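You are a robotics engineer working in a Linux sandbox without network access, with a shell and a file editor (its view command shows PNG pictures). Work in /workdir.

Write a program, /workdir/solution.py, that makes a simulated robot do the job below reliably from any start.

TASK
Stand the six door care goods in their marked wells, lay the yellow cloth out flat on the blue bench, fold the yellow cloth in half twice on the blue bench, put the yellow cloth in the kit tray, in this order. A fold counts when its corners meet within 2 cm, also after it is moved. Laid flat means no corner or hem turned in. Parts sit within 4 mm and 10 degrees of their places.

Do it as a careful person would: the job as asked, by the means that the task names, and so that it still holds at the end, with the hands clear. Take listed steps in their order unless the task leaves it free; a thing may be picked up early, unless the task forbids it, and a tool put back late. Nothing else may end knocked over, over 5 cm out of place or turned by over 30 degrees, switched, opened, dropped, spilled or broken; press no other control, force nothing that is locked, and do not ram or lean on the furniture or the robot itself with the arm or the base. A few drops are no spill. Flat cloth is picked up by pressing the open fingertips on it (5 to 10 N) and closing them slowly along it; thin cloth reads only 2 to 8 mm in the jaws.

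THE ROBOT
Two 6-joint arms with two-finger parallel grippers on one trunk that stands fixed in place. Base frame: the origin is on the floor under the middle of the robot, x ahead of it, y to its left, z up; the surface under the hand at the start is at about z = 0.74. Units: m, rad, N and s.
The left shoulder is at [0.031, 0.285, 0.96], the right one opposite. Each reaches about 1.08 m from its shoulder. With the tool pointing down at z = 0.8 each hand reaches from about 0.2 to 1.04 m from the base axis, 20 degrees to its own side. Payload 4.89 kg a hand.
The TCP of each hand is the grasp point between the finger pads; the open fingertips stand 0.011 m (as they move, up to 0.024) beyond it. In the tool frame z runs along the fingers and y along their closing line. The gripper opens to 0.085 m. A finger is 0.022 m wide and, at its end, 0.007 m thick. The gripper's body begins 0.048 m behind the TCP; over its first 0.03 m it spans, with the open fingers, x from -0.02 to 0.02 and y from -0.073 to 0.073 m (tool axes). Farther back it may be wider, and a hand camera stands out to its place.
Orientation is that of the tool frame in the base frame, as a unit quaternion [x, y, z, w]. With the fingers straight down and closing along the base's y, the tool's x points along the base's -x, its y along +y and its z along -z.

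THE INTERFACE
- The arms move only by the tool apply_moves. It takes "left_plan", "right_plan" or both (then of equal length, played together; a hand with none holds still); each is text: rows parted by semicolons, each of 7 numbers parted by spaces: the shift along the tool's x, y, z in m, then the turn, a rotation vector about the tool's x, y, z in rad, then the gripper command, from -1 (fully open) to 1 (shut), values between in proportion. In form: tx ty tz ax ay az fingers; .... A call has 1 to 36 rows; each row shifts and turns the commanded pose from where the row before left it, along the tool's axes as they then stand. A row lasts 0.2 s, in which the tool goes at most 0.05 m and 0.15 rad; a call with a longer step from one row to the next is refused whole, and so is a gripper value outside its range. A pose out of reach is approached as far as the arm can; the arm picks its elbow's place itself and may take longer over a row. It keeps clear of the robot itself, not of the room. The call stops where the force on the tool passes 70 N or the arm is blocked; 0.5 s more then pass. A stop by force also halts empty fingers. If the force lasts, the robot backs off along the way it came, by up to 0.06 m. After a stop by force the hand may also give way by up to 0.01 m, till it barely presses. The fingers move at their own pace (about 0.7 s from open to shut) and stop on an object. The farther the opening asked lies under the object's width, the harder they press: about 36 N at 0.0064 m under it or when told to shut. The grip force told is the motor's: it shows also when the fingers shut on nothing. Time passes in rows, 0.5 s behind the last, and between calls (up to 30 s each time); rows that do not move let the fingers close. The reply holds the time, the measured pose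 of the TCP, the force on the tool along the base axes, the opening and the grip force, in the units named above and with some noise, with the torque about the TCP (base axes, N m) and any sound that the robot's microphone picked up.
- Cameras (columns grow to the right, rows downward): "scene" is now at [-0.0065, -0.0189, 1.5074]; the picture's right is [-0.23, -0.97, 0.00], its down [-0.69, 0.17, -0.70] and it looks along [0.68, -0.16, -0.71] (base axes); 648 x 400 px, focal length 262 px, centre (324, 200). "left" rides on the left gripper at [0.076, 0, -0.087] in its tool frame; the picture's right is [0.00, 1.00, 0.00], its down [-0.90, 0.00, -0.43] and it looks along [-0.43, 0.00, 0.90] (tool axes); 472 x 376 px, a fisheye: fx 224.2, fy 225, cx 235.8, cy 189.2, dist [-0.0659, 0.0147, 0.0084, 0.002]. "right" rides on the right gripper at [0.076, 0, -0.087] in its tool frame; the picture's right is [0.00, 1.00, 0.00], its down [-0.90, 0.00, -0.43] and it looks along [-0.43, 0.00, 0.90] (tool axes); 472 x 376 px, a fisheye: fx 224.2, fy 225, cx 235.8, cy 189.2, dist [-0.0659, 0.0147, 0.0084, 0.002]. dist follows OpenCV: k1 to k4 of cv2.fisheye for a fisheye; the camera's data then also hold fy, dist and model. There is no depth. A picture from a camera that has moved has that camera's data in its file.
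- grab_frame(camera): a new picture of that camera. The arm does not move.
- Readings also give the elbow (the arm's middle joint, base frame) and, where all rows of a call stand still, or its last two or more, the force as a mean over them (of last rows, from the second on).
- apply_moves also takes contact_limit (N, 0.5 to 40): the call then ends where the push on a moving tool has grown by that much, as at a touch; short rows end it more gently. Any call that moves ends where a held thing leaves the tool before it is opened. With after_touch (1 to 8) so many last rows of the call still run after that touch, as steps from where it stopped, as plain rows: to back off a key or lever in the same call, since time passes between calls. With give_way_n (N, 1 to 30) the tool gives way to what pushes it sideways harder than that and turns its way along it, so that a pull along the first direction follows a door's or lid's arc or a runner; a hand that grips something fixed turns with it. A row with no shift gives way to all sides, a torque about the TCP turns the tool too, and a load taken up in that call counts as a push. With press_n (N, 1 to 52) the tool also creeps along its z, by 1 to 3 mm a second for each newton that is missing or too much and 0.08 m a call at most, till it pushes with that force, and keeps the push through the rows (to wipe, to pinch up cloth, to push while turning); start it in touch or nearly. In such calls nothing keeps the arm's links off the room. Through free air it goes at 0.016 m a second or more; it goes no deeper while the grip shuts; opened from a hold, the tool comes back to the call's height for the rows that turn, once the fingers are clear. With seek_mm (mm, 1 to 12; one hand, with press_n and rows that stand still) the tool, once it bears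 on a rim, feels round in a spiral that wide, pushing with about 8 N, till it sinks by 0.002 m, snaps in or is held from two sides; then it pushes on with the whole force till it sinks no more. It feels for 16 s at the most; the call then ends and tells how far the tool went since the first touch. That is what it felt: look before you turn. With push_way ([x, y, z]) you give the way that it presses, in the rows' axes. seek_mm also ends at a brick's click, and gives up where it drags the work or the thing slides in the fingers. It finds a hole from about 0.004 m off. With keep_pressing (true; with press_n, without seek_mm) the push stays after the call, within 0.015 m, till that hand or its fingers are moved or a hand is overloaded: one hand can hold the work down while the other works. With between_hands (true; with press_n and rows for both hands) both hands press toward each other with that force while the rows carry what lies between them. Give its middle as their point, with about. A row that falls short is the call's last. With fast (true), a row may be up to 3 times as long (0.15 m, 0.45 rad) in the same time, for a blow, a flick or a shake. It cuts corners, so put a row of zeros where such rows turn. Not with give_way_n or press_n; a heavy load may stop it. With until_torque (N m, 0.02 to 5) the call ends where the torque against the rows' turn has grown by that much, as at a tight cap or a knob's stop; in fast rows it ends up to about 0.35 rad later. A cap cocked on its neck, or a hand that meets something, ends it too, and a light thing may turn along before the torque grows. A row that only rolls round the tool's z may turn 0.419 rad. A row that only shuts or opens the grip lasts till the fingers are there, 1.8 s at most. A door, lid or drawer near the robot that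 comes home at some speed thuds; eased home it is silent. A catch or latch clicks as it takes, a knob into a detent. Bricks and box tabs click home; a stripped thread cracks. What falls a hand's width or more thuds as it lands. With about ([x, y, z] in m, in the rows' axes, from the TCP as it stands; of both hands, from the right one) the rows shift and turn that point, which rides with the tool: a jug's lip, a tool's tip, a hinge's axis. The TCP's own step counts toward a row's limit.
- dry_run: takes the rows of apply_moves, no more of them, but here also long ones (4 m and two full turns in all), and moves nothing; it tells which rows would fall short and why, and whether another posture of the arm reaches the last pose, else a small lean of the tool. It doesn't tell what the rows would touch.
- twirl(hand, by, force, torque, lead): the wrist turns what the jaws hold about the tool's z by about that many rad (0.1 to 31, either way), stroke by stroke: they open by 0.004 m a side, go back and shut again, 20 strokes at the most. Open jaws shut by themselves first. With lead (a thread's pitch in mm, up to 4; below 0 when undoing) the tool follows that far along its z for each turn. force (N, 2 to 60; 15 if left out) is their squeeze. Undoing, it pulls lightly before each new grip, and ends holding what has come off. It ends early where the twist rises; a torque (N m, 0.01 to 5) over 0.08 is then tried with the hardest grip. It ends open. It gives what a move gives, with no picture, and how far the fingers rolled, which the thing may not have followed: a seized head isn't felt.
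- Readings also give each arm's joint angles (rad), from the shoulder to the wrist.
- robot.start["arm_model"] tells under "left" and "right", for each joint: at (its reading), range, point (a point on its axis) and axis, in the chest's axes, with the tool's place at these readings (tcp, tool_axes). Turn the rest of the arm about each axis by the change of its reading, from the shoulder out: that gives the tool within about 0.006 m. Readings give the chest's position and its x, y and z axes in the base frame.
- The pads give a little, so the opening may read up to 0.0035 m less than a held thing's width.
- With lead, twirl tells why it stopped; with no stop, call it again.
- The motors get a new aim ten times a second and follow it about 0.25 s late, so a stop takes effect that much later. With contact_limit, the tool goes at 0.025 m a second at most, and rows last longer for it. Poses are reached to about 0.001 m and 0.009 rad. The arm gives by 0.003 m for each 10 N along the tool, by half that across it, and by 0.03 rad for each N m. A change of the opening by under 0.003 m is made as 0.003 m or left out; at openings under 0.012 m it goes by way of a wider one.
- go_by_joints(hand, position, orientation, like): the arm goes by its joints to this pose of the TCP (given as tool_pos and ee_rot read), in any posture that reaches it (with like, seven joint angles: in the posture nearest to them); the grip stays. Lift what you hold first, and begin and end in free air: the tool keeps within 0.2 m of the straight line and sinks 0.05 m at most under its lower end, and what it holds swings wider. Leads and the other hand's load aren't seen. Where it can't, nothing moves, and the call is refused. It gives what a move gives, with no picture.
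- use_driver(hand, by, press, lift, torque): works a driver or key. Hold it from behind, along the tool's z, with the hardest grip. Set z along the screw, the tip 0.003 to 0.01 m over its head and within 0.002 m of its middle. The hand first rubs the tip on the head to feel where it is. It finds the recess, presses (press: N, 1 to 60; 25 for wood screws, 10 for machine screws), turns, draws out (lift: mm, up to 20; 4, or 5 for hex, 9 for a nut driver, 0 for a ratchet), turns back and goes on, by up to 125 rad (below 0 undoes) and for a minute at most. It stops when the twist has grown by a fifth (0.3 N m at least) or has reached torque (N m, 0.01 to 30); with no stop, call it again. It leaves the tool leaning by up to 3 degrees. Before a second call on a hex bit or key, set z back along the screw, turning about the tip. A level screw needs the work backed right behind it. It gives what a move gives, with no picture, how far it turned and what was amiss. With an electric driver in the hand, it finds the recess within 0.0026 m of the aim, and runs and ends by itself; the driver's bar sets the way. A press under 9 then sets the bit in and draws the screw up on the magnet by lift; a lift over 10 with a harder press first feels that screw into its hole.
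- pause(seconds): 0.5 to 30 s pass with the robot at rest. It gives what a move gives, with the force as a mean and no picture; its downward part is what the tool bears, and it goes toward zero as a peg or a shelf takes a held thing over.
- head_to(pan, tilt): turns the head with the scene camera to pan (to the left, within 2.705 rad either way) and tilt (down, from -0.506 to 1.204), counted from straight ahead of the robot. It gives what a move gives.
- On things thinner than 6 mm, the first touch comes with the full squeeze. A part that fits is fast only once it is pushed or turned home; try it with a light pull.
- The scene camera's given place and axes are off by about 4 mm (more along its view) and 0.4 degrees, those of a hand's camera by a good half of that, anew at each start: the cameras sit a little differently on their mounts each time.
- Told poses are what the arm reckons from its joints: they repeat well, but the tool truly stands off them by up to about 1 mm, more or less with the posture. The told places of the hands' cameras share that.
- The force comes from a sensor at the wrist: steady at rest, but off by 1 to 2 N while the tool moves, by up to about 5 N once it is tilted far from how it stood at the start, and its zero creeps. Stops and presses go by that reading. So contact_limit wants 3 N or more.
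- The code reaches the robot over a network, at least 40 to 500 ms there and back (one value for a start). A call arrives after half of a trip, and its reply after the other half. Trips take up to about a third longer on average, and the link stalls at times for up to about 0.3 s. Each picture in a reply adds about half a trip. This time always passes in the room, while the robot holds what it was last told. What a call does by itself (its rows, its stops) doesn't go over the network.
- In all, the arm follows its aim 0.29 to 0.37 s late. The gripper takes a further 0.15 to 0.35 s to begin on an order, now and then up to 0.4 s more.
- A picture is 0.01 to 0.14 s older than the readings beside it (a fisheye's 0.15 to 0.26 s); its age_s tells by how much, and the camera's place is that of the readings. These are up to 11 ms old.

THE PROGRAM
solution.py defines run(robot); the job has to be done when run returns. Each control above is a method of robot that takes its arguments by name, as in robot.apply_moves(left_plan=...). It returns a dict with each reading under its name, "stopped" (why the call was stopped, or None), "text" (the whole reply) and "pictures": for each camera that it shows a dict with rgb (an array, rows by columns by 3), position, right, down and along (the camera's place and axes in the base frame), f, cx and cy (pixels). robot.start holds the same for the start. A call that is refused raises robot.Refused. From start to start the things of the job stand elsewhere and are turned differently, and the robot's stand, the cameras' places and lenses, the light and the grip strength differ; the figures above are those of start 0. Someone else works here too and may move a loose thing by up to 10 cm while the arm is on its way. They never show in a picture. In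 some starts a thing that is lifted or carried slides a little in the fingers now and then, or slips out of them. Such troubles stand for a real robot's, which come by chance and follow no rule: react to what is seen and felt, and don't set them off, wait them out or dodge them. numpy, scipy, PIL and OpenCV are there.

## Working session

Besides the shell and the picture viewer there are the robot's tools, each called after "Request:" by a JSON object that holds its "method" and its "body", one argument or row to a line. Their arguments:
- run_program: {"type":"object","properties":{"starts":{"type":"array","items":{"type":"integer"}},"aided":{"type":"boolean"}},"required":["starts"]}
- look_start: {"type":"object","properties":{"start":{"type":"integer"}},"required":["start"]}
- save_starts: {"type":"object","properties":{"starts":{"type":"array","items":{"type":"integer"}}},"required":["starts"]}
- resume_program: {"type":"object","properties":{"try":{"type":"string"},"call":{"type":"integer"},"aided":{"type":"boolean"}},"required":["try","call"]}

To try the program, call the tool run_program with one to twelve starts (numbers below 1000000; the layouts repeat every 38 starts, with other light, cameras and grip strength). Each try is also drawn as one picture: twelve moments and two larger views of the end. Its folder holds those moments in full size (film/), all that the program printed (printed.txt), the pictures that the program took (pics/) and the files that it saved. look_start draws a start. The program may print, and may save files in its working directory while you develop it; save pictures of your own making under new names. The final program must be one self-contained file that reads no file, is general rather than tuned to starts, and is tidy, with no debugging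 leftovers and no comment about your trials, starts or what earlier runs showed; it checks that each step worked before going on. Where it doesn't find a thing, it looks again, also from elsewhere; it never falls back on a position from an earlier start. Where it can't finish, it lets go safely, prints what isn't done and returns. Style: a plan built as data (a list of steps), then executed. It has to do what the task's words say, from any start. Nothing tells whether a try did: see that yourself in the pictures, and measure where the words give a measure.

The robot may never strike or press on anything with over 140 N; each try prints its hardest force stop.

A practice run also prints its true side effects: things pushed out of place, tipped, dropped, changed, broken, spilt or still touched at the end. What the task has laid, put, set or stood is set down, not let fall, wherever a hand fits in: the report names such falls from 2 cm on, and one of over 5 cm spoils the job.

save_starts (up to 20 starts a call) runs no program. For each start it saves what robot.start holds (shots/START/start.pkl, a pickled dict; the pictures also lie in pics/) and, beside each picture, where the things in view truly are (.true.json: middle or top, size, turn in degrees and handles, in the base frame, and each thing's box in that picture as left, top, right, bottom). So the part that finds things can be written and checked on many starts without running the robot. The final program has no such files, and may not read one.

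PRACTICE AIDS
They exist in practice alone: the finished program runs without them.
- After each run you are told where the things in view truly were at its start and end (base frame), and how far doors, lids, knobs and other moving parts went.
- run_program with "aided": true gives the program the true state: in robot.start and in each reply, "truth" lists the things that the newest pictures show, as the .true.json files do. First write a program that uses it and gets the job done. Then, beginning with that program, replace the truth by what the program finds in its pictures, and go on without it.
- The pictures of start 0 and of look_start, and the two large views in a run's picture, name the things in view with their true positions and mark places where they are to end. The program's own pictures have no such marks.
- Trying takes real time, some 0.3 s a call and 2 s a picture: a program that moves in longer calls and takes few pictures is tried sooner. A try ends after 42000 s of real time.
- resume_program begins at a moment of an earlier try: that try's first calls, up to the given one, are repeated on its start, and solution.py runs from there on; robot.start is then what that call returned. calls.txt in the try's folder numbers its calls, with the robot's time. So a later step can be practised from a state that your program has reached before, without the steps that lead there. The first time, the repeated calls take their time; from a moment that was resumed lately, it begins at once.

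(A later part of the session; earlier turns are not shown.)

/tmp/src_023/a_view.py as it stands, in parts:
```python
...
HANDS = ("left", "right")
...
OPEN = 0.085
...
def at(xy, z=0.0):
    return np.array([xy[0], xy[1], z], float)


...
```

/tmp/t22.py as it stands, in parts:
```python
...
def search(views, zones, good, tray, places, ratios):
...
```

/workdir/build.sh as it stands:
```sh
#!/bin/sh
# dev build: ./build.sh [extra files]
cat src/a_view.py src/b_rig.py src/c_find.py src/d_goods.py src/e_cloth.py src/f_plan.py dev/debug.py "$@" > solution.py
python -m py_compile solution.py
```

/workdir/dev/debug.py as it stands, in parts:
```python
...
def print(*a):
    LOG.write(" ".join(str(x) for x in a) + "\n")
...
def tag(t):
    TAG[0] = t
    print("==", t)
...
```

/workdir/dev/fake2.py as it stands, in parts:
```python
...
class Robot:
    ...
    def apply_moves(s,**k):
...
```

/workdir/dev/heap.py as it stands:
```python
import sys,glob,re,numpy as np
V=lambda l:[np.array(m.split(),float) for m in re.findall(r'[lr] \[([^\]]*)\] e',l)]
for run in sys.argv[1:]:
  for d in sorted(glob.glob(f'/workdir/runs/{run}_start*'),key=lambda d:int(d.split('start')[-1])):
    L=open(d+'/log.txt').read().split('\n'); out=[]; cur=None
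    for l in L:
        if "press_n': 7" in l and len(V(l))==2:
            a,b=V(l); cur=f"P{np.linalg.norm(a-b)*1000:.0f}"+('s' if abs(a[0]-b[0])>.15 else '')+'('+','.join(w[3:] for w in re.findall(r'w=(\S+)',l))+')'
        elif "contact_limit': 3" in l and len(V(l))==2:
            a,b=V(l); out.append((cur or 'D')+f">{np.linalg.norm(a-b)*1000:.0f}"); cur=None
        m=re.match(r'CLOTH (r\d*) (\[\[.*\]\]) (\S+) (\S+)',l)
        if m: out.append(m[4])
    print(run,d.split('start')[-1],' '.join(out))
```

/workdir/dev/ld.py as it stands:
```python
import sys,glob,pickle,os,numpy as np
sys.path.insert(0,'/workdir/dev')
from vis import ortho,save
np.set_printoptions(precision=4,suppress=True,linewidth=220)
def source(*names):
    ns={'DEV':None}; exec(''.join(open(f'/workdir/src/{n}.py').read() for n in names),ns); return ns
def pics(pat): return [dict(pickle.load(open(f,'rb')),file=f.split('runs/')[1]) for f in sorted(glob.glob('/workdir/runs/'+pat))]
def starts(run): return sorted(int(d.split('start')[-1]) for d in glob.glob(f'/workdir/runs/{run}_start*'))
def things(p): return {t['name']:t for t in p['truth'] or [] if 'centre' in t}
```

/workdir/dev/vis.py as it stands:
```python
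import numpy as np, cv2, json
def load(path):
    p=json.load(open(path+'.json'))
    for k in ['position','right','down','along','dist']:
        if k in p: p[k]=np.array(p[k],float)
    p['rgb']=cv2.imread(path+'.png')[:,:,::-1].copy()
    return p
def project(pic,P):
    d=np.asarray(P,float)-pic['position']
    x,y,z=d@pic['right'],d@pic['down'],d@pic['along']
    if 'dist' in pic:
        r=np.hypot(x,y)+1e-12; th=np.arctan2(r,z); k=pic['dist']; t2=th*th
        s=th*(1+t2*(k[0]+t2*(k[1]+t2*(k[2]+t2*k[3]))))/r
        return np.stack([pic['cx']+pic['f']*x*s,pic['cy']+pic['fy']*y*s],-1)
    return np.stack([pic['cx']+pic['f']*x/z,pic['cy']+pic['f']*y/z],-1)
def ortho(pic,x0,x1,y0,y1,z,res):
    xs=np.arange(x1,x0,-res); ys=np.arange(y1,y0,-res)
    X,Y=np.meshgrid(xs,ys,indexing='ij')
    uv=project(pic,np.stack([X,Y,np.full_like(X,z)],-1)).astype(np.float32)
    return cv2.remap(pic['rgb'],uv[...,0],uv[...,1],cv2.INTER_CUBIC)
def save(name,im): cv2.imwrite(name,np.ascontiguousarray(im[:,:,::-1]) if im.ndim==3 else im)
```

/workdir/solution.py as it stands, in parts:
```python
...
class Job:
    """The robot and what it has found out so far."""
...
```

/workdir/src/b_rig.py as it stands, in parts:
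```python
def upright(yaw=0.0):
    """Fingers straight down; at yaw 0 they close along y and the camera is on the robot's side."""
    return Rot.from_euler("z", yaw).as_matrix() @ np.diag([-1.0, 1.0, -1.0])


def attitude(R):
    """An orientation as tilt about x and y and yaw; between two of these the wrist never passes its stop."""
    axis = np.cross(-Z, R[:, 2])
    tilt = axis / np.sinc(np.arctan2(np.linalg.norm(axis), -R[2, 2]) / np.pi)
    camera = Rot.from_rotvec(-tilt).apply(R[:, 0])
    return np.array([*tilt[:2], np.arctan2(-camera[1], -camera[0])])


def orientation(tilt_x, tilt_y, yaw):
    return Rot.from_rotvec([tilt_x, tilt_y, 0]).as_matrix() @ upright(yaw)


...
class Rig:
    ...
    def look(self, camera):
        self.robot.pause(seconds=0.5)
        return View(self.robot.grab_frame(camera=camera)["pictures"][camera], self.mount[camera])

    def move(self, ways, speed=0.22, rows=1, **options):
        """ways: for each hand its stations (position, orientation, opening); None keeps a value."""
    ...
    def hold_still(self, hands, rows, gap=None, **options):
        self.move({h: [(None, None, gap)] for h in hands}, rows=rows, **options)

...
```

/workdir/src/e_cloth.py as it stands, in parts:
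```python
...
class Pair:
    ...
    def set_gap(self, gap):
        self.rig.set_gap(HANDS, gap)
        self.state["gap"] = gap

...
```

```bash
cd /workdir; export OMP_NUM_THREADS=1; python dev/miss.py 024 | tail -8; for s in 40 47 48; do echo "--- $s"; grep -E "^(WELL \[|INSERT|HOVER)" runs/027_start$s/log.txt | cut -c1-170; done | head -90
```

```text
33 gre w[ 0.9 -1.6] f[-0.3 -1. -0.7] t0 k1 | red w[ 0.8 -1.8] f[-0.1 -0.9 0.3] t1 k1 | doo w[ 0.8 -1.7] f[-0.2 -1.4 3. ] t0 k1 | bei w[ 0.8 -2.2] f[ 0.4 -0.8 -0.3] t0 k1 | whi w[ 0.7 -1.7] f[-0.4 -1.7 0. ] t1 k1 | bro w[ 0.7 -1.6] f[ 0.1 -1.1 -0.4] t1 k1
well [ 0.5    -1.5583] foot [-0.0458 -0.8389  0.0181] miss [ 0.5458 -0.7194] [1.1018 0.541 ]
white 12 well [ 0.47 -1.6 ] foot [-0.17 -1.18  0.03] tries [1. 5. 3. 1. 1. 3. 3. 3. 1. 1. 1. 1.]
beige 12 well [ 0.66 -1.61] foot [-0.07 -0.77 -0.01] tries [1. 1. 3. 1. 1. 3. 3. 1. 1. 1. 1. 1.]
red 12 well [ 0.5  -1.55] foot [-0.04 -0.8  -0.07] tries [3. 1. 1. 1. 1. 1. 3. 1. 1. 1. 1. 1.]
brown 12 well [ 0.37 -1.41] foot [-0.03 -0.92  0.  ] tries [1. 3. 3. 1. 1. 1. 2. 1. 1. 1. 1. 1.]
door 12 well [ 0.43 -1.62] foot [-0.02 -0.93  0.2 ] tries [3. 1. 3. 1. 1. 1. 3. 1. 1. 1. 1. 1.]
green 12 well [ 0.56 -1.56] foot [ 0.06 -0.43 -0.04] tries [1. 1. 3. 1. 1. 1. 3. 1. 1. 1. 1. 1.]
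--- 40
HOVER brown wax stick [0.7452 0.1676 0.74  ] 1.0 [0.745, 0.168, 0.767]
HOVER brown wax stick [0.64   0.1036 0.74  ] 1.0 [0.64, 0.103, 0.767]
WELL [ 0.9013 -0.3282  0.763 ] 1.0 foot [ 0.8352 -0.3258  0.7884] true [0.835, -0.326, 0.816] 0
INSERT [0. 0. 0.] [-0.0005  0.0003  0.    ] [-0.04, -0.03, 0.02]
HOVER beige wax stick [0.7389 0.2765 0.74  ] 1.0 [0.739, 0.277, 0.767]
HOVER beige wax stick [0.6409 0.1024 0.74  ] 1.0 [0.641, 0.102, 0.767]
WELL [ 0.9011 -0.2662  0.763 ] 1.0 foot [ 0.8359 -0.2628  0.7877] true [0.836, -0.263, 0.816] 0
INSERT [0. 0. 0.] [ 0.0002  0.0003 -0.    ] [0.0, 0.01, 0.02]
HOVER white wax stick [0.7967 0.2411 0.74  ] 0.9740462 [0.797, 0.241, 0.767]
HOVER white wax stick [0.6409 0.1023 0.74  ] 0.9856818 [0.641, 0.102, 0.767]
WELL [ 0.9012 -0.2346  0.763 ] 1.0 foot [ 0.835  -0.2315  0.7873] true [0.835, -0.232, 0.815] 0
INSERT [0. 0. 0.] [0.     0.0004 0.0203] [0.05, 0.01, 0.0]
INSERT [-1. -0. -0.] [-0.0016 -0.0001  0.0198] [-0.04, -0.02, -0.01]
INSERT [1. 0. 0.] [ 0.001  -0.0003  0.0194] [0.01, 0.02, 0.0]
INSERT [0. 1. 0.] [0.0003 0.0019 0.0204] [0.05, -0.06, 0.01]
INSERT [-0. -1. -0.] [-0.0002 -0.0015  0.0022] [0.0, -0.01, 0.02]
HOVER door oil bottle [0.8444 0.1959 0.74  ] 0.9295947 [0.845, 0.196, 0.78]
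HOVER door oil bottle [0.6402 0.1025 0.74  ] 0.80865157 [0.64, 0.102, 0.78]
WELL [ 0.9014 -0.3644  0.763 ] 1.0 foot [ 0.8343 -0.3628  0.7883] true [0.834, -0.363, 0.829] 0
INSERT [0. 0. 0.] [-0.0001  0.0001  0.0001] [0.0, 0.01, 0.01]
HOVER green wax tin [0.7715 0.4261 0.74  ] 0.9790378 [0.771, 0.426, 0.757]
HOVER green wax tin [0.6929 0.4118 0.74  ] 0.9237797 [0.692, 0.412, 0.757]
HOVER green wax tin [0.6406 0.1025 0.74  ] 1.0 [0.641, 0.102, 0.757]
WELL [ 0.9015 -0.4116  0.763 ] 1.0 foot [ 0.8337 -0.4104  0.7862] true [0.834, -0.411, 0.807] 0
INSERT [0. 0. 0.] [ 0.0005  0.0006 -0.0012] [0.03, -0.04, 0.01]
HOVER red wax stick [0.6716 0.4703 0.74  ] 1.0 [0.671, 0.471, 0.767]
HOVER red wax stick [0.6398 0.1029 0.74  ] 1.0 [0.639, 0.102, 0.767]
WELL [ 0.9013 -0.2966  0.763 ] 1.0 foot [ 0.8336 -0.2948  0.7877] true [0.834, -0.296, 0.815] 1
INSERT [0. 0. 0.] [-0.0004 -0.0001  0.0001] [0.07, -0.06, 0.01]
--- 47
HOVER brown wax stick [0.6718 0.1353 0.74  ] 1.0 [0.673, 0.136, 0.767]
WELL [ 0.9012 -0.329   0.763 ] 1.0 foot [ 0.8314 -0.3291  0.787 ] true [0.831, -0.329, 0.815] 1
INSERT [0. 0. 0.] [ 0.0001 -0.0005  0.0004] [0.0, 0.02, 0.04]
HOVER white wax stick [0.7939 0.0706 0.74  ] 1.0 [0.795, 0.071, 0.767]
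HOVER white wax stick [0.6405 0.0989 0.74  ] 1.0 [0.641, 0.1, 0.767]
HOVER white wax stick [ 0.6306 -0.1463  0.74  ] 1.0 [0.631, -0.145, 0.767]
WELL [ 0.901  -0.2358  0.763 ] 1.0 foot [ 0.833  -0.2357  0.7878] true [0.833, -0.235, 0.816] 1
INSERT [0. 0. 0.] [ 0.0005 -0.0004  0.0171] [-0.01, -0.08, -0.01]
INSERT [-1. -0. -0.] [-0.0014  0.0002  0.0173] [0.05, -0.05, 0.02]
INSERT [1. 0. 0.] [ 0.0006 -0.0003  0.0164] [0.0, -0.06, 0.02]
INSERT [0. 1. 0.] [0.0005 0.0019 0.0178] [0.0, -0.1, 0.0]
INSERT [-0. -1. -0.] [ 0.0004 -0.002  -0.0004] [0.03, -0.08, 0.02]
HOVER door oil bottle [0.8312 0.2842 0.74  ] 0.8504122 [0.832, 0.285, 0.78]
HOVER door oil bottle [0.6397 0.0982 0.74  ] 0.8170098 [0.641, 0.099, 0.78]
WELL [ 0.9009 -0.3656  0.763 ] 1.0 foot [ 0.8331 -0.3668  0.788 ] true [0.833, -0.366, 0.828] 1
INSERT [0. 0. 0.] [ 0.001  -0.0002 -0.0004] [-0.11, -0.11, 0.02]
HOVER green wax tin [0.7848 0.3914 0.74  ] 0.97094357 [0.785, 0.392, 0.757]
HOVER green wax tin [0.6399 0.098  0.74  ] 1.0 [0.64, 0.098, 0.757]
WELL [ 0.901  -0.4127  0.763 ] 1.0 foot [ 0.832  -0.4145  0.7875] true [0.832, -0.414, 0.805] 1
INSERT [0. 0. 0.] [-0.0004 -0.0003 -0.0008] [-0.05, -0.11, 0.01]
HOVER beige wax stick [0.8543 0.362  0.74  ] 1.0 [0.855, 0.363, 0.767]
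HOVER beige wax stick [0.6388 0.0997 0.74  ] 1.0 [0.64, 0.1, 0.767]
WELL [ 0.9006 -0.2667  0.763 ] 1.0 foot [ 0.8354 -0.2658  0.7892] true [0.835, -0.265, 0.817] 1
INSERT [0. 0. 0.] [ 0.0004 -0.0007  0.0168] [0.0, -0.06, 0.02]
INSERT [-1. -0. -0.] [-0.002   0.0007  0.0178] [-0.07, -0.12, 0.0]
INSERT [1. 0. 0.] [ 0.0015 -0.0001  0.0173] [-0.11, -0.1, 0.01]
INSERT [0. 1. 0.] [-0.0003  0.0024  0.018 ] [-0.04, -0.11, 0.01]
INSERT [-0. -1. -0.] [-0.0006 -0.002  -0.0001] [-0.01, -0.1, 0.0]
HOVER red wax stick [0.6297 0.4537 0.74  ] 1.0 [0.63, 0.454, 0.767]
HOVER red wax stick [0.6295 0.4538 0.74  ] 1.0 [0.63, 0.455, 0.767]
HOVER red wax stick [0.641  0.0991 0.74  ] 1.0 [0.642, 0.1, 0.767]
WELL [ 0.9008 -0.2973  0.763 ] 1.0 foot [ 0.8318 -0.2987  0.7872] true [0.832, -0.298, 0.815] 1
INSERT [0. 0. 0.] [0.0005 0.001  0.018 ] [-0.09, -0.12, 0.0]
INSERT [-1. -0. -0.] [-0.0019 -0.0008  0.0176] [-0.05, -0.12, 0.0]
INSERT [1. 0. 0.] [ 0.0017 -0.0005  0.0168] [-0.1, -0.15, 0.01]
INSERT [0. 1. 0.] [-0.0003  0.0023  0.0177] [-0.09, -0.1, 0.0]
INSERT [-0. -1. -0.] [-0.0001 -0.0008 -0.0004] [-0.03, -0.11, 0.01]
--- 48
HOVER door oil bottle [0.703 0.178 0.74 ] 0.9000851 [0.703, 0.177, 0.78]
HOVER door oil bottle [0.639  0.1002 0.74  ] 0.88264465 [0.64, 0.1, 0.78]
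WELL [ 0.9006 -0.3652  0.763 ] 1.0 foot [ 0.8325 -0.3653  0.7886] true [0.832, -0.365, 0.829] 1
INSERT [0. 0. 0.] [-0.0003  0.     -0.0001] [0.01, 0.0, 0.01]
HOVER red wax stick [0.7941 0.1606 0.74  ] 1.0 [0.794, 0.16, 0.767]
HOVER red wax stick [0.6398 0.1013 0.74  ] 1.0 [0.64, 0.101, 0.767]
WELL [ 0.9005 -0.2971  0.763 ] 1.0 foot [ 0.832  -0.298   0.7849] true [0.832, -0.299, 0.813] 1
INSERT [0. 0. 0.] [-0.0003 -0.0004 -0.0001] [0.07, -0.02, 0.01]
HOVER beige wax stick [0.7691 0.2401 0.74  ] 1.0 [0.769, 0.24, 0.767]
HOVER beige wax stick [0.639 0.1   0.74 ] 1.0 [0.64, 0.1, 0.767]
WELL [ 0.9004 -0.2659  0.763 ] 1.0 foot [ 0.8332 -0.266   0.7873] true [0.833, -0.266, 0.815] 0
INSERT [0. 0. 0.] [0.0001 0.0003 0.0177] [0.08, -0.08, 0.0]
INSERT [-1. -0. -0.] [-0.0017 -0.0003  0.0178] [0.1, -0.04, 0.0]
INSERT [1. 0. 0.] [0.0014 0.0003 0.0175] [0.1, -0.06, 0.0]
INSERT [0. 1. 0.] [0.0003 0.0013 0.0174] [0.07, -0.03, 0.0]
INSERT [-0. -1. -0.] [-0.     -0.0015 -0.0004] [0.05, 0.01, 0.0]
HOVER white wax stick [0.8057 0.3155 0.74  ] 0.98460823 [0.806, 0.315, 0.767]
HOVER white wax stick [0.6399 0.0997 0.74  ] 1.0 [0.641, 0.1, 0.767]
WELL [ 0.9    -0.2352  0.763 ] 1.0 foot [ 0.832  -0.2356  0.7871] true [0.832, -0.236, 0.815] 1
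INSERT [0. 0. 0.] [ 0.0004 -0.0007  0.0163] [0.07, 0.01, -0.01]
INSERT [-1. -0. -0.] [-0.0014  0.0007  0.0178] [0.09, 0.03, 0.0]
```

```bash
cd /workdir; for r in 024 027; do echo $r; cat runs/${r}_start*/log.txt | grep -E "^INSERT" | python -c "
import sys,re,collections
import numpy as np
C=collections.Counter(); E=[]
for l in sys.stdin:
    a=re.findall(r'\[([^\]]*)\]',l); m=np.array(a[0].split(),float); e=np.array(a[1].split(),float)
    C[(tuple(m+0.0),e[2]<.007)]+=1
    if not m.any(): E.append((e[0],e[1],e[2]<.007))
for k,v in sorted(C.items()): print(k,v)
E=np.array(E); print('ok',E[E[:,2]>0,:2].mean(0)*1000,'fail',E[E[:,2]==0,:2].mean(0)*1000, E[:,:2].std(0)*1000)
"; done
```

```text
024
((np.float64(-1.0), np.float64(0.0), np.float64(0.0)), np.False_) 17
((np.float64(-1.0), np.float64(0.0), np.float64(0.0)), np.True_) 1
((np.float64(0.0), np.float64(-1.0), np.float64(0.0)), np.True_) 1
((np.float64(0.0), np.float64(0.0), np.float64(0.0)), np.False_) 18
((np.float64(0.0), np.float64(0.0), np.float64(0.0)), np.True_) 54
((np.float64(0.0), np.float64(1.0), np.float64(0.0)), np.False_) 1
((np.float64(1.0), np.float64(0.0), np.float64(0.0)), np.False_) 1
((np.float64(1.0), np.float64(0.0), np.float64(0.0)), np.True_) 16
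ok [ 0.09814815 -0.00925926] fail [ 0.27777778 -0.11666667] [0.37298585 0.35951571]
027
((np.float64(-1.0), np.float64(0.0), np.float64(0.0)), np.False_) 21
((np.float64(0.0), np.float64(-1.0), np.float64(0.0)), np.False_) 1
((np.float64(0.0), np.float64(-1.0), np.float64(0.0)), np.True_) 14
((np.float64(0.0), np.float64(0.0), np.float64(0.0)), np.False_) 21
((np.float64(0.0), np.float64(0.0), np.float64(0.0)), np.True_) 52
((np.float64(0.0), np.float64(1.0), np.float64(0.0)), np.False_) 15
((np.float64(1.0), np.float64(0.0), np.float64(0.0)), np.False_) 15
((np.float64(1.0), np.float64(0.0), np.float64(0.0)), np.True_) 6
ok [ 0.05       -0.00192308] fail [ 0.17619048 -0.07142857] [0.37354836 0.3344374 ]
```

```bash
cd /workdir; export OMP_NUM_THREADS=1; python dev/heap.py 024 027; ls runs/027_start52 | grep -vE "white|beige|red_|brown|door|green|ref|goods|wells" | head -40; grep -nE "^(==|CLOTH|OUTLINE|lay)" runs/027_start52/log.txt | sed -n '/spread/,$p' | cut -c1-220 | head -30; cat dev/raw.py
```

```text
024 0 P68(045,032)>226 0.6 1.0
024 1 P64(105,041)>203 0.57 D>218 0.86 P247s(067,032)>254 0.69 0.98
024 3 P67(096,033)>170 0.57 D>270 1.0
024 5 P76(019,037)>262 0.72 0.99
024 7 P67(031,031)>217 0.71 0.98
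024 16 P66(032,040)>170 0.52 D>220 0.87 P244s(021,021)>261 0.72 1.0
024 17 P64(064,080)>264 0.76 0.99
024 18 P76(068,036)>153 0.55 D>222 0.86 P238s(025,104)>252 0.77 0.99
024 21 P71(020,032)>279 0.8 0.99
024 23 P69(047,027)>183 0.49 D>273 0.99
024 28 P78(015,032)>234 0.69 0.99
024 33 P69(029,031)>197 0.54 D>210 0.94 D>267 1.0
027 40 P71(027,067)>204 0.63 D>266 0.98
027 42 P78(032,032)>220 0.64 0.99
027 44 P62(059,035)>124 0.44 D>227 0.84 P251s(035,041)>257 0.68 0.99
027 46 P74(027,023)>232 0.64 0.99
027 47 P68(059,036)>77 0.27 P61(029,023)>63 0.48 D>292 0.99
027 48 P78(023,036)>233 0.63 D>237 0.89 P250s(031,021)>262 0.8 1.0 1.0
027 49 P77(035,032)>124 0.37 P149(032,024)>172 0.63 D>254 0.98
027 50 P73(029,029)>223 0.63 0.98
027 51 P70(079,029)>268 0.81 1.0
027 52 P67(066,035)>164 0.24
027 53 P60(045,038)>66 0.23 P64(032,035)>67 0.28 P54(029,029)>55 0.22 P57(038,045)>58 0.21 P39(029,029)>38 0.45 D>251 0.79 0.98
027 57 P63(023,031)>179 0.54 D>267 0.99
calls.txt
d046_room_right.pkl
d047_room_right.pkl
d048_spread_right.pkl
d049_g_right.pkl
d050_r_right.pkl
d051_spread_right.pkl
d052_spread_right.pkl
d053_spread_right.pkl
d054_spread_right.pkl
d055_spread_right.pkl
d056_spread_right.pkl
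d057_spread_right.pkl
d058_g_right.pkl
d059_g_right.pkl
d060_g_right.pkl
d061_spread_right.pkl
d062_spread_right.pkl
d063_spread_right.pkl
d064_spread_right.pkl
d065_g_right.pkl
d066_g_right.pkl
d067_g_right.pkl
d068_spread_right.pkl
d069_spread_right.pkl
d070_spread_right.pkl
d071_spread_right.pkl
d072_spread_right.pkl
d073_spread_right.pkl
d074_spread_right.pkl
d075_g_right.pkl
d076_g_right.pkl
d077_g_right.pkl
d078_spread_right.pkl
d079_spread_right.pkl
d080_spread_right.pkl
d081_spread_right.pkl
d082_spread_right.pkl
d083_spread_right.pkl
d084_final_scene.pkl
382:== spread
384:CLOTH spread [[0.709, -0.018, 0.741], [0.684, -0.1, 0.754], [0.861, -0.094, 0.741], [0.807, 0.011, 0.741]] 0.805 0.25
385:OUTLINE area 0.254 len [4.1957 0.2218 0.3364 4.4135] blunt [4.1681 0.0034 0.0801 0.062 ] waves [0.0223 0.0068 0.0257 0.0315] corners [[4.904, 1.018], [0.833, 0.002], [0.94, -0.192], [0.626, -0.07]]
386:== g
388:CLOTH g [[0.709, -0.018, 0.741], [0.684, -0.1, 0.754], [0.861, -0.094, 0.741], [0.807, 0.011, 0.741]] 0.805 0.25
389:OUTLINE area 0.241 len [0.283  0.2279 0.3208 0.4808] blunt [0.2674 0.003  0.0894 0.0471] waves [0.0247 0.0067 0.0265 0.0303] corners [[1.104, 0.068], [0.83, -0.002], [0.94, -0.201], [0.645, -0.074]]
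403:== r
405:CLOTH r [[0.592, 0.192, 0.905], [0.767, 0.125, 0.741], [0.619, 0.042, 0.748], [0.676, 0.209, 0.791]] 0.978 0.24
406:OUTLINE area 0.533 len [0.1818 0.505  0.2946 0.1189] blunt [0.0015 0.0462 0.1323 0.0065] waves [0.0369 0.0673 0.0845 0.0095] corners [[0.554, 0.264], [0.569, 0.445], [0.855, 0.029], [0.587, 0.15]]
407:== g
412:lay the cloth out flat: stopped in row 24 (left hand): the force on the tool passed its limit at 74 N (the readings are from after the stop); the commanded pose is now the measured one
413:== spread
419:CLOTH spread [[0.507, 0.113, 0.003], [0.594, 0.037, 0.001], [0.626, 0.225, 0.001], [0.574, 0.242, 0.001]] 0.055 0.22
421:CLOTH spread [[0.507, 0.113, 0.003], [0.594, 0.037, 0.001], [0.626, 0.225, 0.001], [0.574, 0.242, 0.001]] 0.055 0.22
423:CLOTH spread [[0.507, 0.113, 0.003], [0.594, 0.037, 0.001], [0.626, 0.225, 0.001], [0.574, 0.242, 0.001]] 0.055 0.22
424:lay the cloth out flat: the cloth is not in view
425:== spread
427:CLOTH spread [[0.507, 0.113, 0.003], [0.594, 0.037, 0.001], [0.626, 0.225, 0.001], [0.574, 0.242, 0.001]] 0.055 0.22
429:CLOTH spread [[0.507, 0.113, 0.003], [0.594, 0.037, 0.001], [0.626, 0.225, 0.001], [0.574, 0.242, 0.001]] 0.055 0.22
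430:OUTLINE area 0.005 len [0.0442 0.0238 0.0181 0.0368] blunt [0.0263 0.002  0.0053 0.0009] waves [0.0012 0.0015 0.0023 0.0052] corners [[0.913, -0.325], [0.945, -0.356], [0.933, -0.376], [0.926, -0.36]]
432:CLOTH spread [[0.507, 0.113, 0.003], [0.594, 0.037, 0.001], [0.626, 0.225, 0.001], [0.574, 0.242, 0.001]] 0.055 0.22
433:OUTLINE area 0.011 len [0.0333 0.0243 0.0331 0.0352] blunt [0.0025 0.0064 0.0019 0.0047] waves [0.0022 0.0024 0.0021 0.    ] corners [[0.53, -0.23], [0.563, -0.228], [0.56, -0.252], [0.53, -0.266]]
435:CLOTH spread [[0.507, 0.113, 0.003], [0.594, 0.037, 0.001], [0.626, 0.225, 0.001], [0.574, 0.242, 0.001]] 0.055 0.22
436:OUTLINE area 0.01 len [0.0304 0.0235 0.0302 0.0323] blunt [0.0037 0.0038 0.0036 0.0037] waves [0.0016 0.0028 0.0015 0.001 ] corners [[0.53, -0.33], [0.56, -0.333], [0.56, -0.356], [0.53, -0.362]]
437:== g
439:CLOTH g [[0.507, 0.113, 0.003], [0.594, 0.037, 0.001], [0.626, 0.225, 0.001], [0.574, 0.242, 0.001]] 0.055 0.22
441:CLOTH g [[0.507, 0.113, 0.003], [0.594, 0.037, 0.001], [0.626, 0.225, 0.001], [0.574, 0.242, 0.001]] 0.055 0.22
443:CLOTH g [[0.507, 0.113, 0.003], [0.594, 0.037, 0.001], [0.626, 0.225, 0.001], [0.574, 0.242, 0.001]] 0.055 0.22
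444:lay the cloth out flat: the cloth is not in view
445:== spread
import sys,pickle,glob,numpy as np,cv2
# raw.py scale per file... : montage of raw pictures (pkl or png) -> pics/m.png
s=float(sys.argv[1]); per=int(sys.argv[2]); ims=[]
for f in sys.argv[3:]:
    im=pickle.load(open(f,'rb'))['rgb'][...,:3][...,::-1].copy() if f.endswith('pkl') else cv2.imread(f)
    im=cv2.resize(im,(int(472*s),int(376*s)),interpolation=cv2.INTER_AREA if s<1 else cv2.INTER_CUBIC)
    cv2.putText(im,f.split('start')[-1][:28],(3,14),0,.45,(0,255,255),1); ims.append(im)
while len(ims)%per: ims.append(0*ims[0])
cv2.imwrite('/workdir/pics/m.png',np.vstack([np.hstack(ims[i:i+per]) for i in range(0,len(ims),per)]))
```

```bash
cd /workdir; export OMP_NUM_THREADS=1; sed -n 389,412p runs/027_start52/log.txt | cut -c1-260; grep -n "" runs/027_start52/calls.txt | awk -F'[ :]+' '1' | sed -n '1,2p'; python - <<'E'
import re
L=open('/workdir/runs/027_start52/calls.txt').read().split('\n')
print(len(L))
for l in L:
    m=re.search(r'(\d+\.\d+)',l)
    if m and 655<float(m[1])<760: print(l[:110])
E
python dev/raw.py 1 2 runs/027_start52/d049_g_right.pkl runs/027_start52/d050_r_right.pkl
```

```text
OUTLINE area 0.241 len [0.283  0.2279 0.3208 0.4808] blunt [0.2674 0.003  0.0894 0.0471] waves [0.0247 0.0067 0.0265 0.0303] corners [[1.104, 0.068], [0.83, -0.002], [0.94, -0.201], [0.645, -0.074]]
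  t=509.8 l [ 0.7181 -0.0219  0.8912] e1.7 w=0.0465 g=0.2 F=[-0.3, -0.5, 0.2] r [ 0.7104 -0.0939  0.8895] e0.5 w=0.0451 g=0.1 F=[0.2, -0.7, -0.4]   (4s)
  t=512.4 l [ 0.7184 -0.0219  0.7698] e0.4 w=0.0444 g=0.0 F=[-0.5, 0.0, 0.5] r [ 0.7101 -0.0936  0.7699] e0.5 w=0.0451 g=0.0 F=[0.4, 0.2, 0.0]   (15s)
  t=514.0 l [ 0.7185 -0.0245  0.7652] e5.3 w=0.0448 g=0.5 F=[-0.6, 1.2, 5.6] r [ 0.7112 -0.0904  0.7635] e7.2 w=0.0458 g=1.8 F=[0.0, -2.0, 7.7] {'press_n': 7}  (14s)
  t=521.8 l [ 0.7192 -0.0241  0.768 ] e2.9 w=0.0066 g=12.5 F=[0.3, 0.5, 8.7] r [ 0.7116 -0.0908  0.7661] e2.7 w=0.0035 g=5.3 F=[0.6, 0.0, 7.4] {'press_n': 7}  (102s)
  t=524.0 r [ 0.7112 -0.0909  0.7664] e0.5 w=0.0066 g=0.3 F=[-0.7, 0.0, 1.9]   (26s)
  t=525.9 r [ 0.7121 -0.0911  0.7663] e0.9 w=0.0024 g=20.1 F=[0.3, 0.1, 2.3]   (29s)
  t=528.7 l [ 0.6804 -0.0583  1.0879] e4.8 w=0.0028 g=3.5 F=[-0.1, 0.0, 0.1] r [ 0.681  -0.1217  1.0891] e3.7 w=0.0024 g=19.2 F=[0.3, -0.2, -0.9]   (44s)
  t=531.9 l [ 0.6798 -0.0081  1.0886] e112.4 w=0.0024 g=2.0 F=[-0.1, 0.6, 0.1] r [ 0.6805 -0.1718  1.0902] e112.5 w=0.0024 g=19.9 F=[-0.1, 0.1, -0.4] {'contact_limit': 3} {'stopped': "stopped in row 2 (left hand): the force on the tool changed by as much as wa
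  t=536.5 l [ 0.8662 -0.0131  0.7833] e0.5 w=0.0024 g=2.3 F=[-0.4, -0.5, -0.1] r [ 0.8663 -0.1662  0.7823] e0.8 w=0.0024 g=19.8 F=[-0.1, -0.1, -0.5]   (64s)
  t=538.5 l [ 0.8662 -0.0131  0.7832] e0.1 w=0.0304 g=0.0 F=[-0.4, -0.5, -0.2] r [ 0.8662 -0.1662  0.7825] e0.2 w=0.0304 g=0.0 F=[-0.1, 0.0, -0.4]   (21s)
  t=540.1 l [ 0.8589 -0.0007  0.8314] e0.3 w=0.0304 g=0.1 F=[-0.2, 0.1, 0.0] r [ 0.8593 -0.1786  0.8307] e0.3 w=0.0304 g=0.1 F=[0.9, 0.5, -0.7]   (14s)
  t=542.0 l [ 0.8589 -0.0007  0.8313] e0.1 w=0.0403 g=0.1 F=[-0.5, 0.1, 0.0] r [ 0.8593 -0.1785  0.8307] e0.1 w=0.0403 g=0.1 F=[0.8, 0.7, -0.8]   (10s)
  t=543.4 l [ 0.8592 -0.0008  0.8817] e0.5 w=0.0403 g=0.0 F=[-0.7, -0.6, -0.1] r [ 0.8591 -0.1797  0.8809] e1.2 w=0.0403 g=0.0 F=[0.4, 0.0, -0.7]   (11s)
== r
  t=546.0 l [0.6001 0.1802 0.9596] e0.5 w=0.0500 g=0.0 F=[-0.1, -0.5, -0.4] r [ 0.7602 -0.0899  1.0308] e0.8 w=0.0851 g=0.1 F=[0.7, -0.7, 0.3]   (23s)
CLOTH r [[0.592, 0.192, 0.905], [0.767, 0.125, 0.741], [0.619, 0.042, 0.748], [0.676, 0.209, 0.791]] 0.978 0.24
OUTLINE area 0.533 len [0.1818 0.505  0.2946 0.1189] blunt [0.0015 0.0462 0.1323 0.0065] waves [0.0369 0.0673 0.0845 0.0095] corners [[0.554, 0.264], [0.569, 0.445], [0.855, 0.029], [0.587, 0.15]]
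== g
  t=550.4 l [0.569  0.3893 0.7944] e0.8 w=0.0018 g=6.9 F=[-1.2, -0.2, -0.2] r [0.6505 0.0614 0.7937] e0.8 w=0.0000 g=17.5 F=[-0.1, -0.5, 0.6]   (21s)
  t=551.8 l [0.57   0.3892 0.7661] e0.7 w=0.0018 g=6.7 F=[-0.1, -0.3, 0.1] r [0.6509 0.0606 0.766 ] e0.1 w=0.0000 g=17.9 F=[0.1, -0.7, 1.1]   (10s)
  t=553.2 l [0.57   0.3892 0.7619] e4.2 w=0.0018 g=6.4 F=[-0.3, -0.2, -0.1] r [0.6508 0.0607 0.764 ] e2.0 w=0.0000 g=17.4 F=[-0.2, -0.9, 0.9] {'press_n': 4}  (13s)
  t=558.6 l [0.5808 0.154  0.7594] e64.2 w=0.0018 g=22.9 F=[-4.4, 1.7, 3.9] r [ 0.6101 -0.1913  0.7632] e53.0 w=0.0000 g=18.1 F=[-1.0, -3.2, 5.4] {'press_n': 4} {'stopped': 'stopped in row 24 (left hand): the force on the tool passed its limit at 74 N (the rea
lay the cloth out flat: stopped in row 24 (left hand): the force on the tool passed its limit at 74 N (the readings are from after the stop); the commanded pose is now the measured one
1:1 2.0 s apply_moves
2:2 3.1 s pause
404
373 655.1 s pause
374 655.3 s grab_frame
375 657.5 s apply_moves
376 658.7 s pause
377 658.9 s grab_frame
378 660.5 s apply_moves
379 661.7 s pause
380 661.9 s grab_frame
381 664.9 s apply_moves
382 666.1 s pause
383 666.3 s grab_frame
384 668.2 s apply_moves
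385 669.4 s pause
386 669.6 s grab_frame
387 672.1 s apply_moves
388 673.2 s pause
389 673.4 s grab_frame
390 676.4 s apply_moves
391 677.6 s pause
392 677.7 s grab_frame
393 679.5 s apply_moves
394 680.7 s pause
395 680.9 s grab_frame
396 683.4 s apply_moves
397 684.6 s pause
398 684.8 s grab_frame
399 687.8 s apply_moves
400 689.0 s pause
401 689.2 s grab_frame
402 690.7 s pause
403 690.9 s grab_frame
```

View /workdir/pics/m.png

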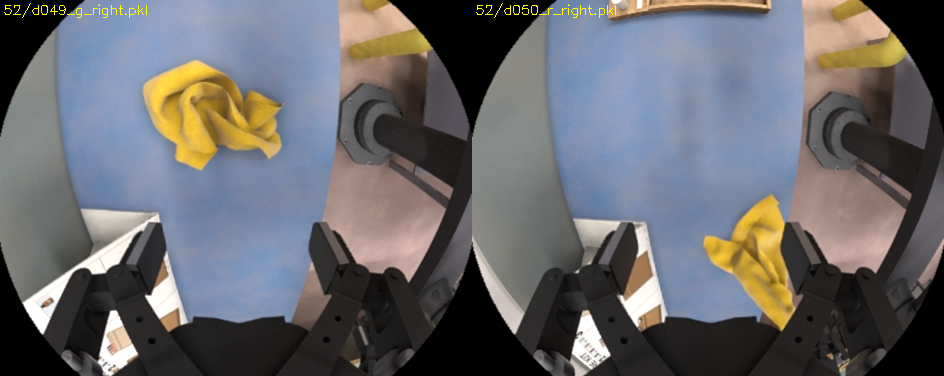

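```bash
cd /workdir; grep -nE " (53[0-9]|54[0-9])\.[0-9] s" runs/027_start52/calls.txt; cat > dev/exp21.py <<'E'


def run(robot):
    job = Job(robot); rig = job.rig
    def hooked(t):
        tag(t); rig.look("left"); rig.look("right")
        return KNOWN["yellow cloth"]["top_z"] > 0.83
    try:
        hooked("h0")
        rig.set_gap(HANDS, OPEN)
        if hooked("h1open"):
            # both fingers swing: lean the hand to both sides
            p, R = rig.aim["left"]
            a = attitude(R)
            rig.move({"right": [(np.array([0.76, -0.25, 0.92]), upright(np.pi / 2))],
                      "left": [(np.array([0.80, 0.0, 0.92]), upright(-np.pi / 2))]})
            if hooked("h2moved"):
                rig.robot.apply_moves(left_plan="0 0 0.06 0 0 0 -1;0 0 0 0 0 0 -1;0 0 -0.06 0 0 0 -1;0 0 0 0 0 0 -1;0 0 0.06 0 0 0 -1;0 0 0 0 0 0 -1;0 0 -0.06 0 0 0 -1;0 0 0 0 0 0 -1", fast=True)
                if hooked("h3shaken"):
                    c = np.array(KNOWN["yellow cloth"]["own_corners"]); low = c[np.argsort(c[:, 2])[:3]].mean(0)
                    print("LOW", low)
                    rig.move({"left": [(np.array([0.80, 0.09, 0.83]),)]})
                    hooked("h4drawn")
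                    c = np.array(KNOWN["yellow cloth"]["own_corners"]); low = c[np.argsort(c[:, 2])[:3]].mean(0)
                    spot = np.array([low[0], min(low[1], -0.05)]); print("SPOT", spot)
                    rig.move({"right": [(at(spot, 0.9), orientation(0.3, 0, np.pi / 2), 0.0), (at(spot, 0.775),)]})
                    rig.hold_still(["right"], 3, press_n=8, keep_pressing=True)
                    hooked("h5pinned")
                    rig.move({"left": [(np.array([0.80, 0.22, 0.97]),)]}, speed=0.05, contact_limit=10)
                    hooked("h6pulled")
    except Exception:
        print(traceback.format_exc())
E
./build.sh dev/exp21.py; python - <<'E'
import sys; sys.path.insert(0,'/workdir/dev')
from ld import *
n=source('a_view'); print(n['orientation'](0.3,0,np.pi/2))
E
```

```text
286:286 531.9 s apply_moves
287:287 536.5 s apply_moves
288:288 538.5 s apply_moves
289:289 540.1 s apply_moves
290:290 542.0 s apply_moves
291:291 543.4 s apply_moves
292:292 546.0 s apply_moves
293:293 547.2 s pause
294:294 547.3 s grab_frameTraceback (most recent call last):
  File "<stdin>", line 3, in <module>
KeyError: 'orientation'
```

Request:
{"method": "resume_program", "body": {
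  "try": "027_start52",
  "call": 291,
  "aided": true
}}

```text
start 52: the program ran to its end; ended at 551 s after 9 calls; force stops 0; side effects: none; picture: runs/028_start52/film.png
truly, at the start (base frame, m): white wax stick middle [0.734, 0.342, 0.767], turned 137.0 degrees; beige wax stick middle [0.632, 0.123, 0.767], turned -149.0 degrees; red wax stick middle [0.858, 0.394, 0.767], turned -150.0 degrees; brown wax stick middle [0.67, 0.282, 0.767], turned 32.0 degrees; door oil bottle middle [0.739, 0.265, 0.78], turned 9.0 degrees; green wax tin middle [0.74, 0.439, 0.757], turned 16.0 degrees; yellow cloth middle [0.779, -0.078, 0.758], its own corners [[0.709, -0.018, 0.741], [0.684, -0.1, 0.754], [0.861, -0.094, 0.741], [0.807, 0.011, 0.741]], 25% lying open; blue bench top [0.84, -0.08, 0.74], turned -90.0 degrees; kit tray top [0.762, -0.33, 0.746], turned -90.0 degrees; kit tray middle [0.795, -0.33, 0.755], turned -90.0 degrees
truly, at the end (base frame, m): white wax stick middle [0.899, -0.335, 0.773], turned 139.0 degrees; beige wax stick middle [0.899, -0.366, 0.773], turned -145.0 degrees; red wax stick middle [0.899, -0.397, 0.773], turned -146.0 degrees; brown wax stick middle [0.899, -0.428, 0.773], turned 37.0 degrees; door oil bottle middle [0.899, -0.465, 0.786], turned 15.0 degrees; yellow cloth middle [0.88, -0.054, 0.75], its own corners [[0.872, 0.017, 0.754], [0.927, -0.187, 0.741], [0.728, -0.078, 0.746], [0.894, 0.089, 0.741]], 47% lying open; blue bench top [0.84, -0.08, 0.74], turned -90.0 degrees; kit tray top [0.761, -0.43, 0.746], turned -90.0 degrees; kit tray middle [0.794, -0.43, 0.755], turned -90.0 degrees; care kit leaflet middle [0.987, 0.3, 0.873], turned -90.0 degrees
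```

```bash
cd /workdir; export OMP_NUM_THREADS=1; cut -c1-200 runs/028_start52/log.txt; python dev/raw.py 1 2 runs/028_start52/d*.pkl
```

```text
== h0
THING h0 white wax stick [0.899, -0.335, 0.773] yaw 139.0 tilt 0
THING h0 beige wax stick [0.899, -0.366, 0.773] yaw -145.0 tilt 0
THING h0 red wax stick [0.899, -0.397, 0.773] yaw -146.0 tilt 0
THING h0 brown wax stick [0.899, -0.428, 0.773] yaw 37.0 tilt 0
THING h0 door oil bottle [0.899, -0.465, 0.786] yaw 15.0 tilt 0
THING h0 green wax tin [0.9, -0.512, 0.763] yaw 20.0 tilt 0
CLOTH h0 [[0.866, 0.026, 0.829], [0.911, -0.197, 0.741], [0.711, -0.108, 0.745], [0.849, 0.086, 0.742]] 0.906 0.4
THING h0 kit tray [0.794, -0.43, 0.755] yaw -90.0 tilt 0
THING h0 care kit leaflet [0.987, 0.3, 0.873] yaw -90.0 tilt 0
CLOTH h0 [[0.866, 0.026, 0.829], [0.911, -0.197, 0.741], [0.711, -0.108, 0.745], [0.849, 0.086, 0.742]] 0.906 0.4
  t=548.4 l [ 0.8591 -0.001   0.8814] e0.2 w=0.0851 g=0.0 F=[-0.6, -0.4, -0.1] r [ 0.859  -0.1796  0.8805] e0.3 w=0.0851 g=0.0 F=[0.2, -0.1, -0.3]   (19s)
== h1open
CLOTH h1open [[0.872, 0.017, 0.754], [0.927, -0.187, 0.741], [0.728, -0.078, 0.746], [0.894, 0.089, 0.741]] 0.784 0.47
CLOTH h1open [[0.872, 0.017, 0.754], [0.927, -0.187, 0.741], [0.728, -0.078, 0.746], [0.894, 0.089, 0.741]] 0.784 0.47
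```

View /workdir/pics/m.png

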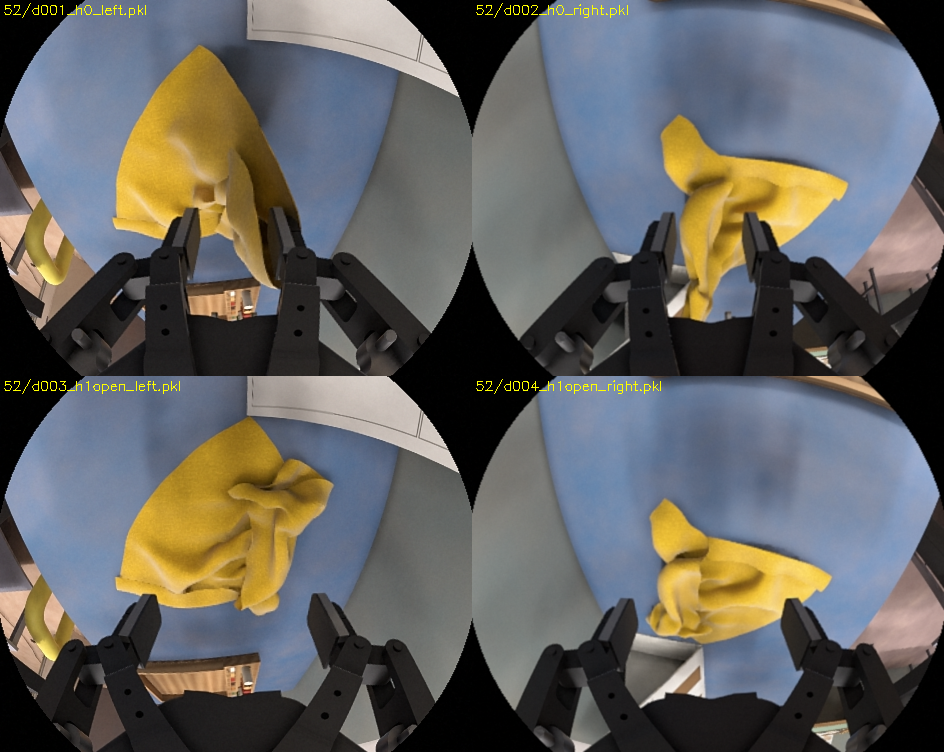

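```bash
cd /workdir; export OMP_NUM_THREADS=1; cat dev/strip.py; ls runs/027_start53 | grep -E "_(g|r|spread)_" | tr '\n' ' '; ls runs/027_start47 | grep -E "_(g|r|spread)_" | tr '\n' ' '
```

```text
import sys,glob,pickle; sys.path.insert(0,'/workdir/dev')
from vis import *
# strip.py run starts tags scale
run=sys.argv[1]; starts=sys.argv[2].split(','); tags=sys.argv[3].split(','); res=float(sys.argv[4]); per=int(sys.argv[5]) if len(sys.argv)>5 else 1
rows=[]
for s in starts:
    row=[]
    for tag in tags:
        fs=sorted(glob.glob(f'/workdir/runs/{run}_start{s}/d*_{tag}_*.pkl'))
        n=len(np.arange(0.98,0.56,-res)); im=np.zeros((n,len(np.arange(0.13,-0.29,-res)),3),np.uint8)
        if fs:
            p=pickle.load(open(fs[-1],'rb')); im=ortho(p,0.56,0.98,-0.29,0.13,0.742,res)
            for t in p['truth'] or []:
                if t['name']=='yellow cloth':
                    for i,c in enumerate(t['own_corners']): cv2.circle(im,(int((0.13-c[1])/res),int((0.98-c[0])/res)),2,[(255,0,0),(0,160,0),(0,0,255),(0,0,0)][i],-1)
                    cv2.putText(im,f"{s} {tag} {t['lies_open']}",(2,12),0,0.45,(255,255,255),1)
        row.append(im)
    rows.append(np.hstack(row))
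while len(rows)%per: rows.append(rows[0]*0)
save('/workdir/pics/m.png',np.vstack([np.hstack(rows[i:i+per]) for i in range(0,len(rows),per)]))
d052_spread_right.pkl d053_g_right.pkl d054_r_right.pkl d055_g_right.pkl d056_r_right.pkl d057_g_right.pkl d058_r_right.pkl d059_spread_right.pkl d060_spread_right.pkl d061_g_right.pkl d062_r_right.pkl d063_g_right.pkl d064_r_right.pkl d067_spread_right.pkl d068_spread_right.pkl d071_r_right.pkl d074_r_right.pkl d056_spread_right.pkl d057_g_right.pkl d058_r_right.pkl d059_g_right.pkl d060_spread_right.pkl d061_spread_right.pkl d062_g_right.pkl d063_r_right.pkl d066_r_right.pkl 
```

```bash
cd /workdir; export OMP_NUM_THREADS=1; cat > dev/orth.py <<'E'
import sys,glob,pickle; sys.path.insert(0,'/workdir/dev')
from vis import *
# orth.py res per files : ortho views with true corners -> pics/m.png
res=float(sys.argv[1]); per=int(sys.argv[2]); ims=[]
for f in sys.argv[3:]:
    p=pickle.load(open(f,'rb')); im=ortho(p,0.56,0.98,-0.29,0.13,0.745,res)
    for t in p['truth'] or []:
        if t['name']=='yellow cloth':
            for i,c in enumerate(t['own_corners']): cv2.circle(im,(int((0.13-c[1])/res),int((0.98-c[0])/res)),3,[(255,0,0),(0,160,0),(0,0,255),(0,0,0)][i],-1)
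            cv2.putText(im,f"{f.split('start')[-1][:11]} {t['lies_open']}",(2,12),0,0.45,(255,255,255),1)
    ims.append(im)
while len(ims)%per: ims.append(0*ims[0])
save('/workdir/pics/m.png',np.vstack([np.hstack(ims[i:i+per]) for i in range(0,len(ims),per)]))
E
python dev/orth.py 0.0015 5 runs/027_start53/d0{53,54,56,58,62,64}_*.pkl runs/027_start47/d0{57,58,61,63}_*.pkl runs/027_start{44,49}/d*_g_right.pkl $(ls runs/027_start44/d*_r_right.pkl | head -1)  $(ls runs/027_start49/d*_r_right.pkl | head -1)
```

```text
(no output)
```

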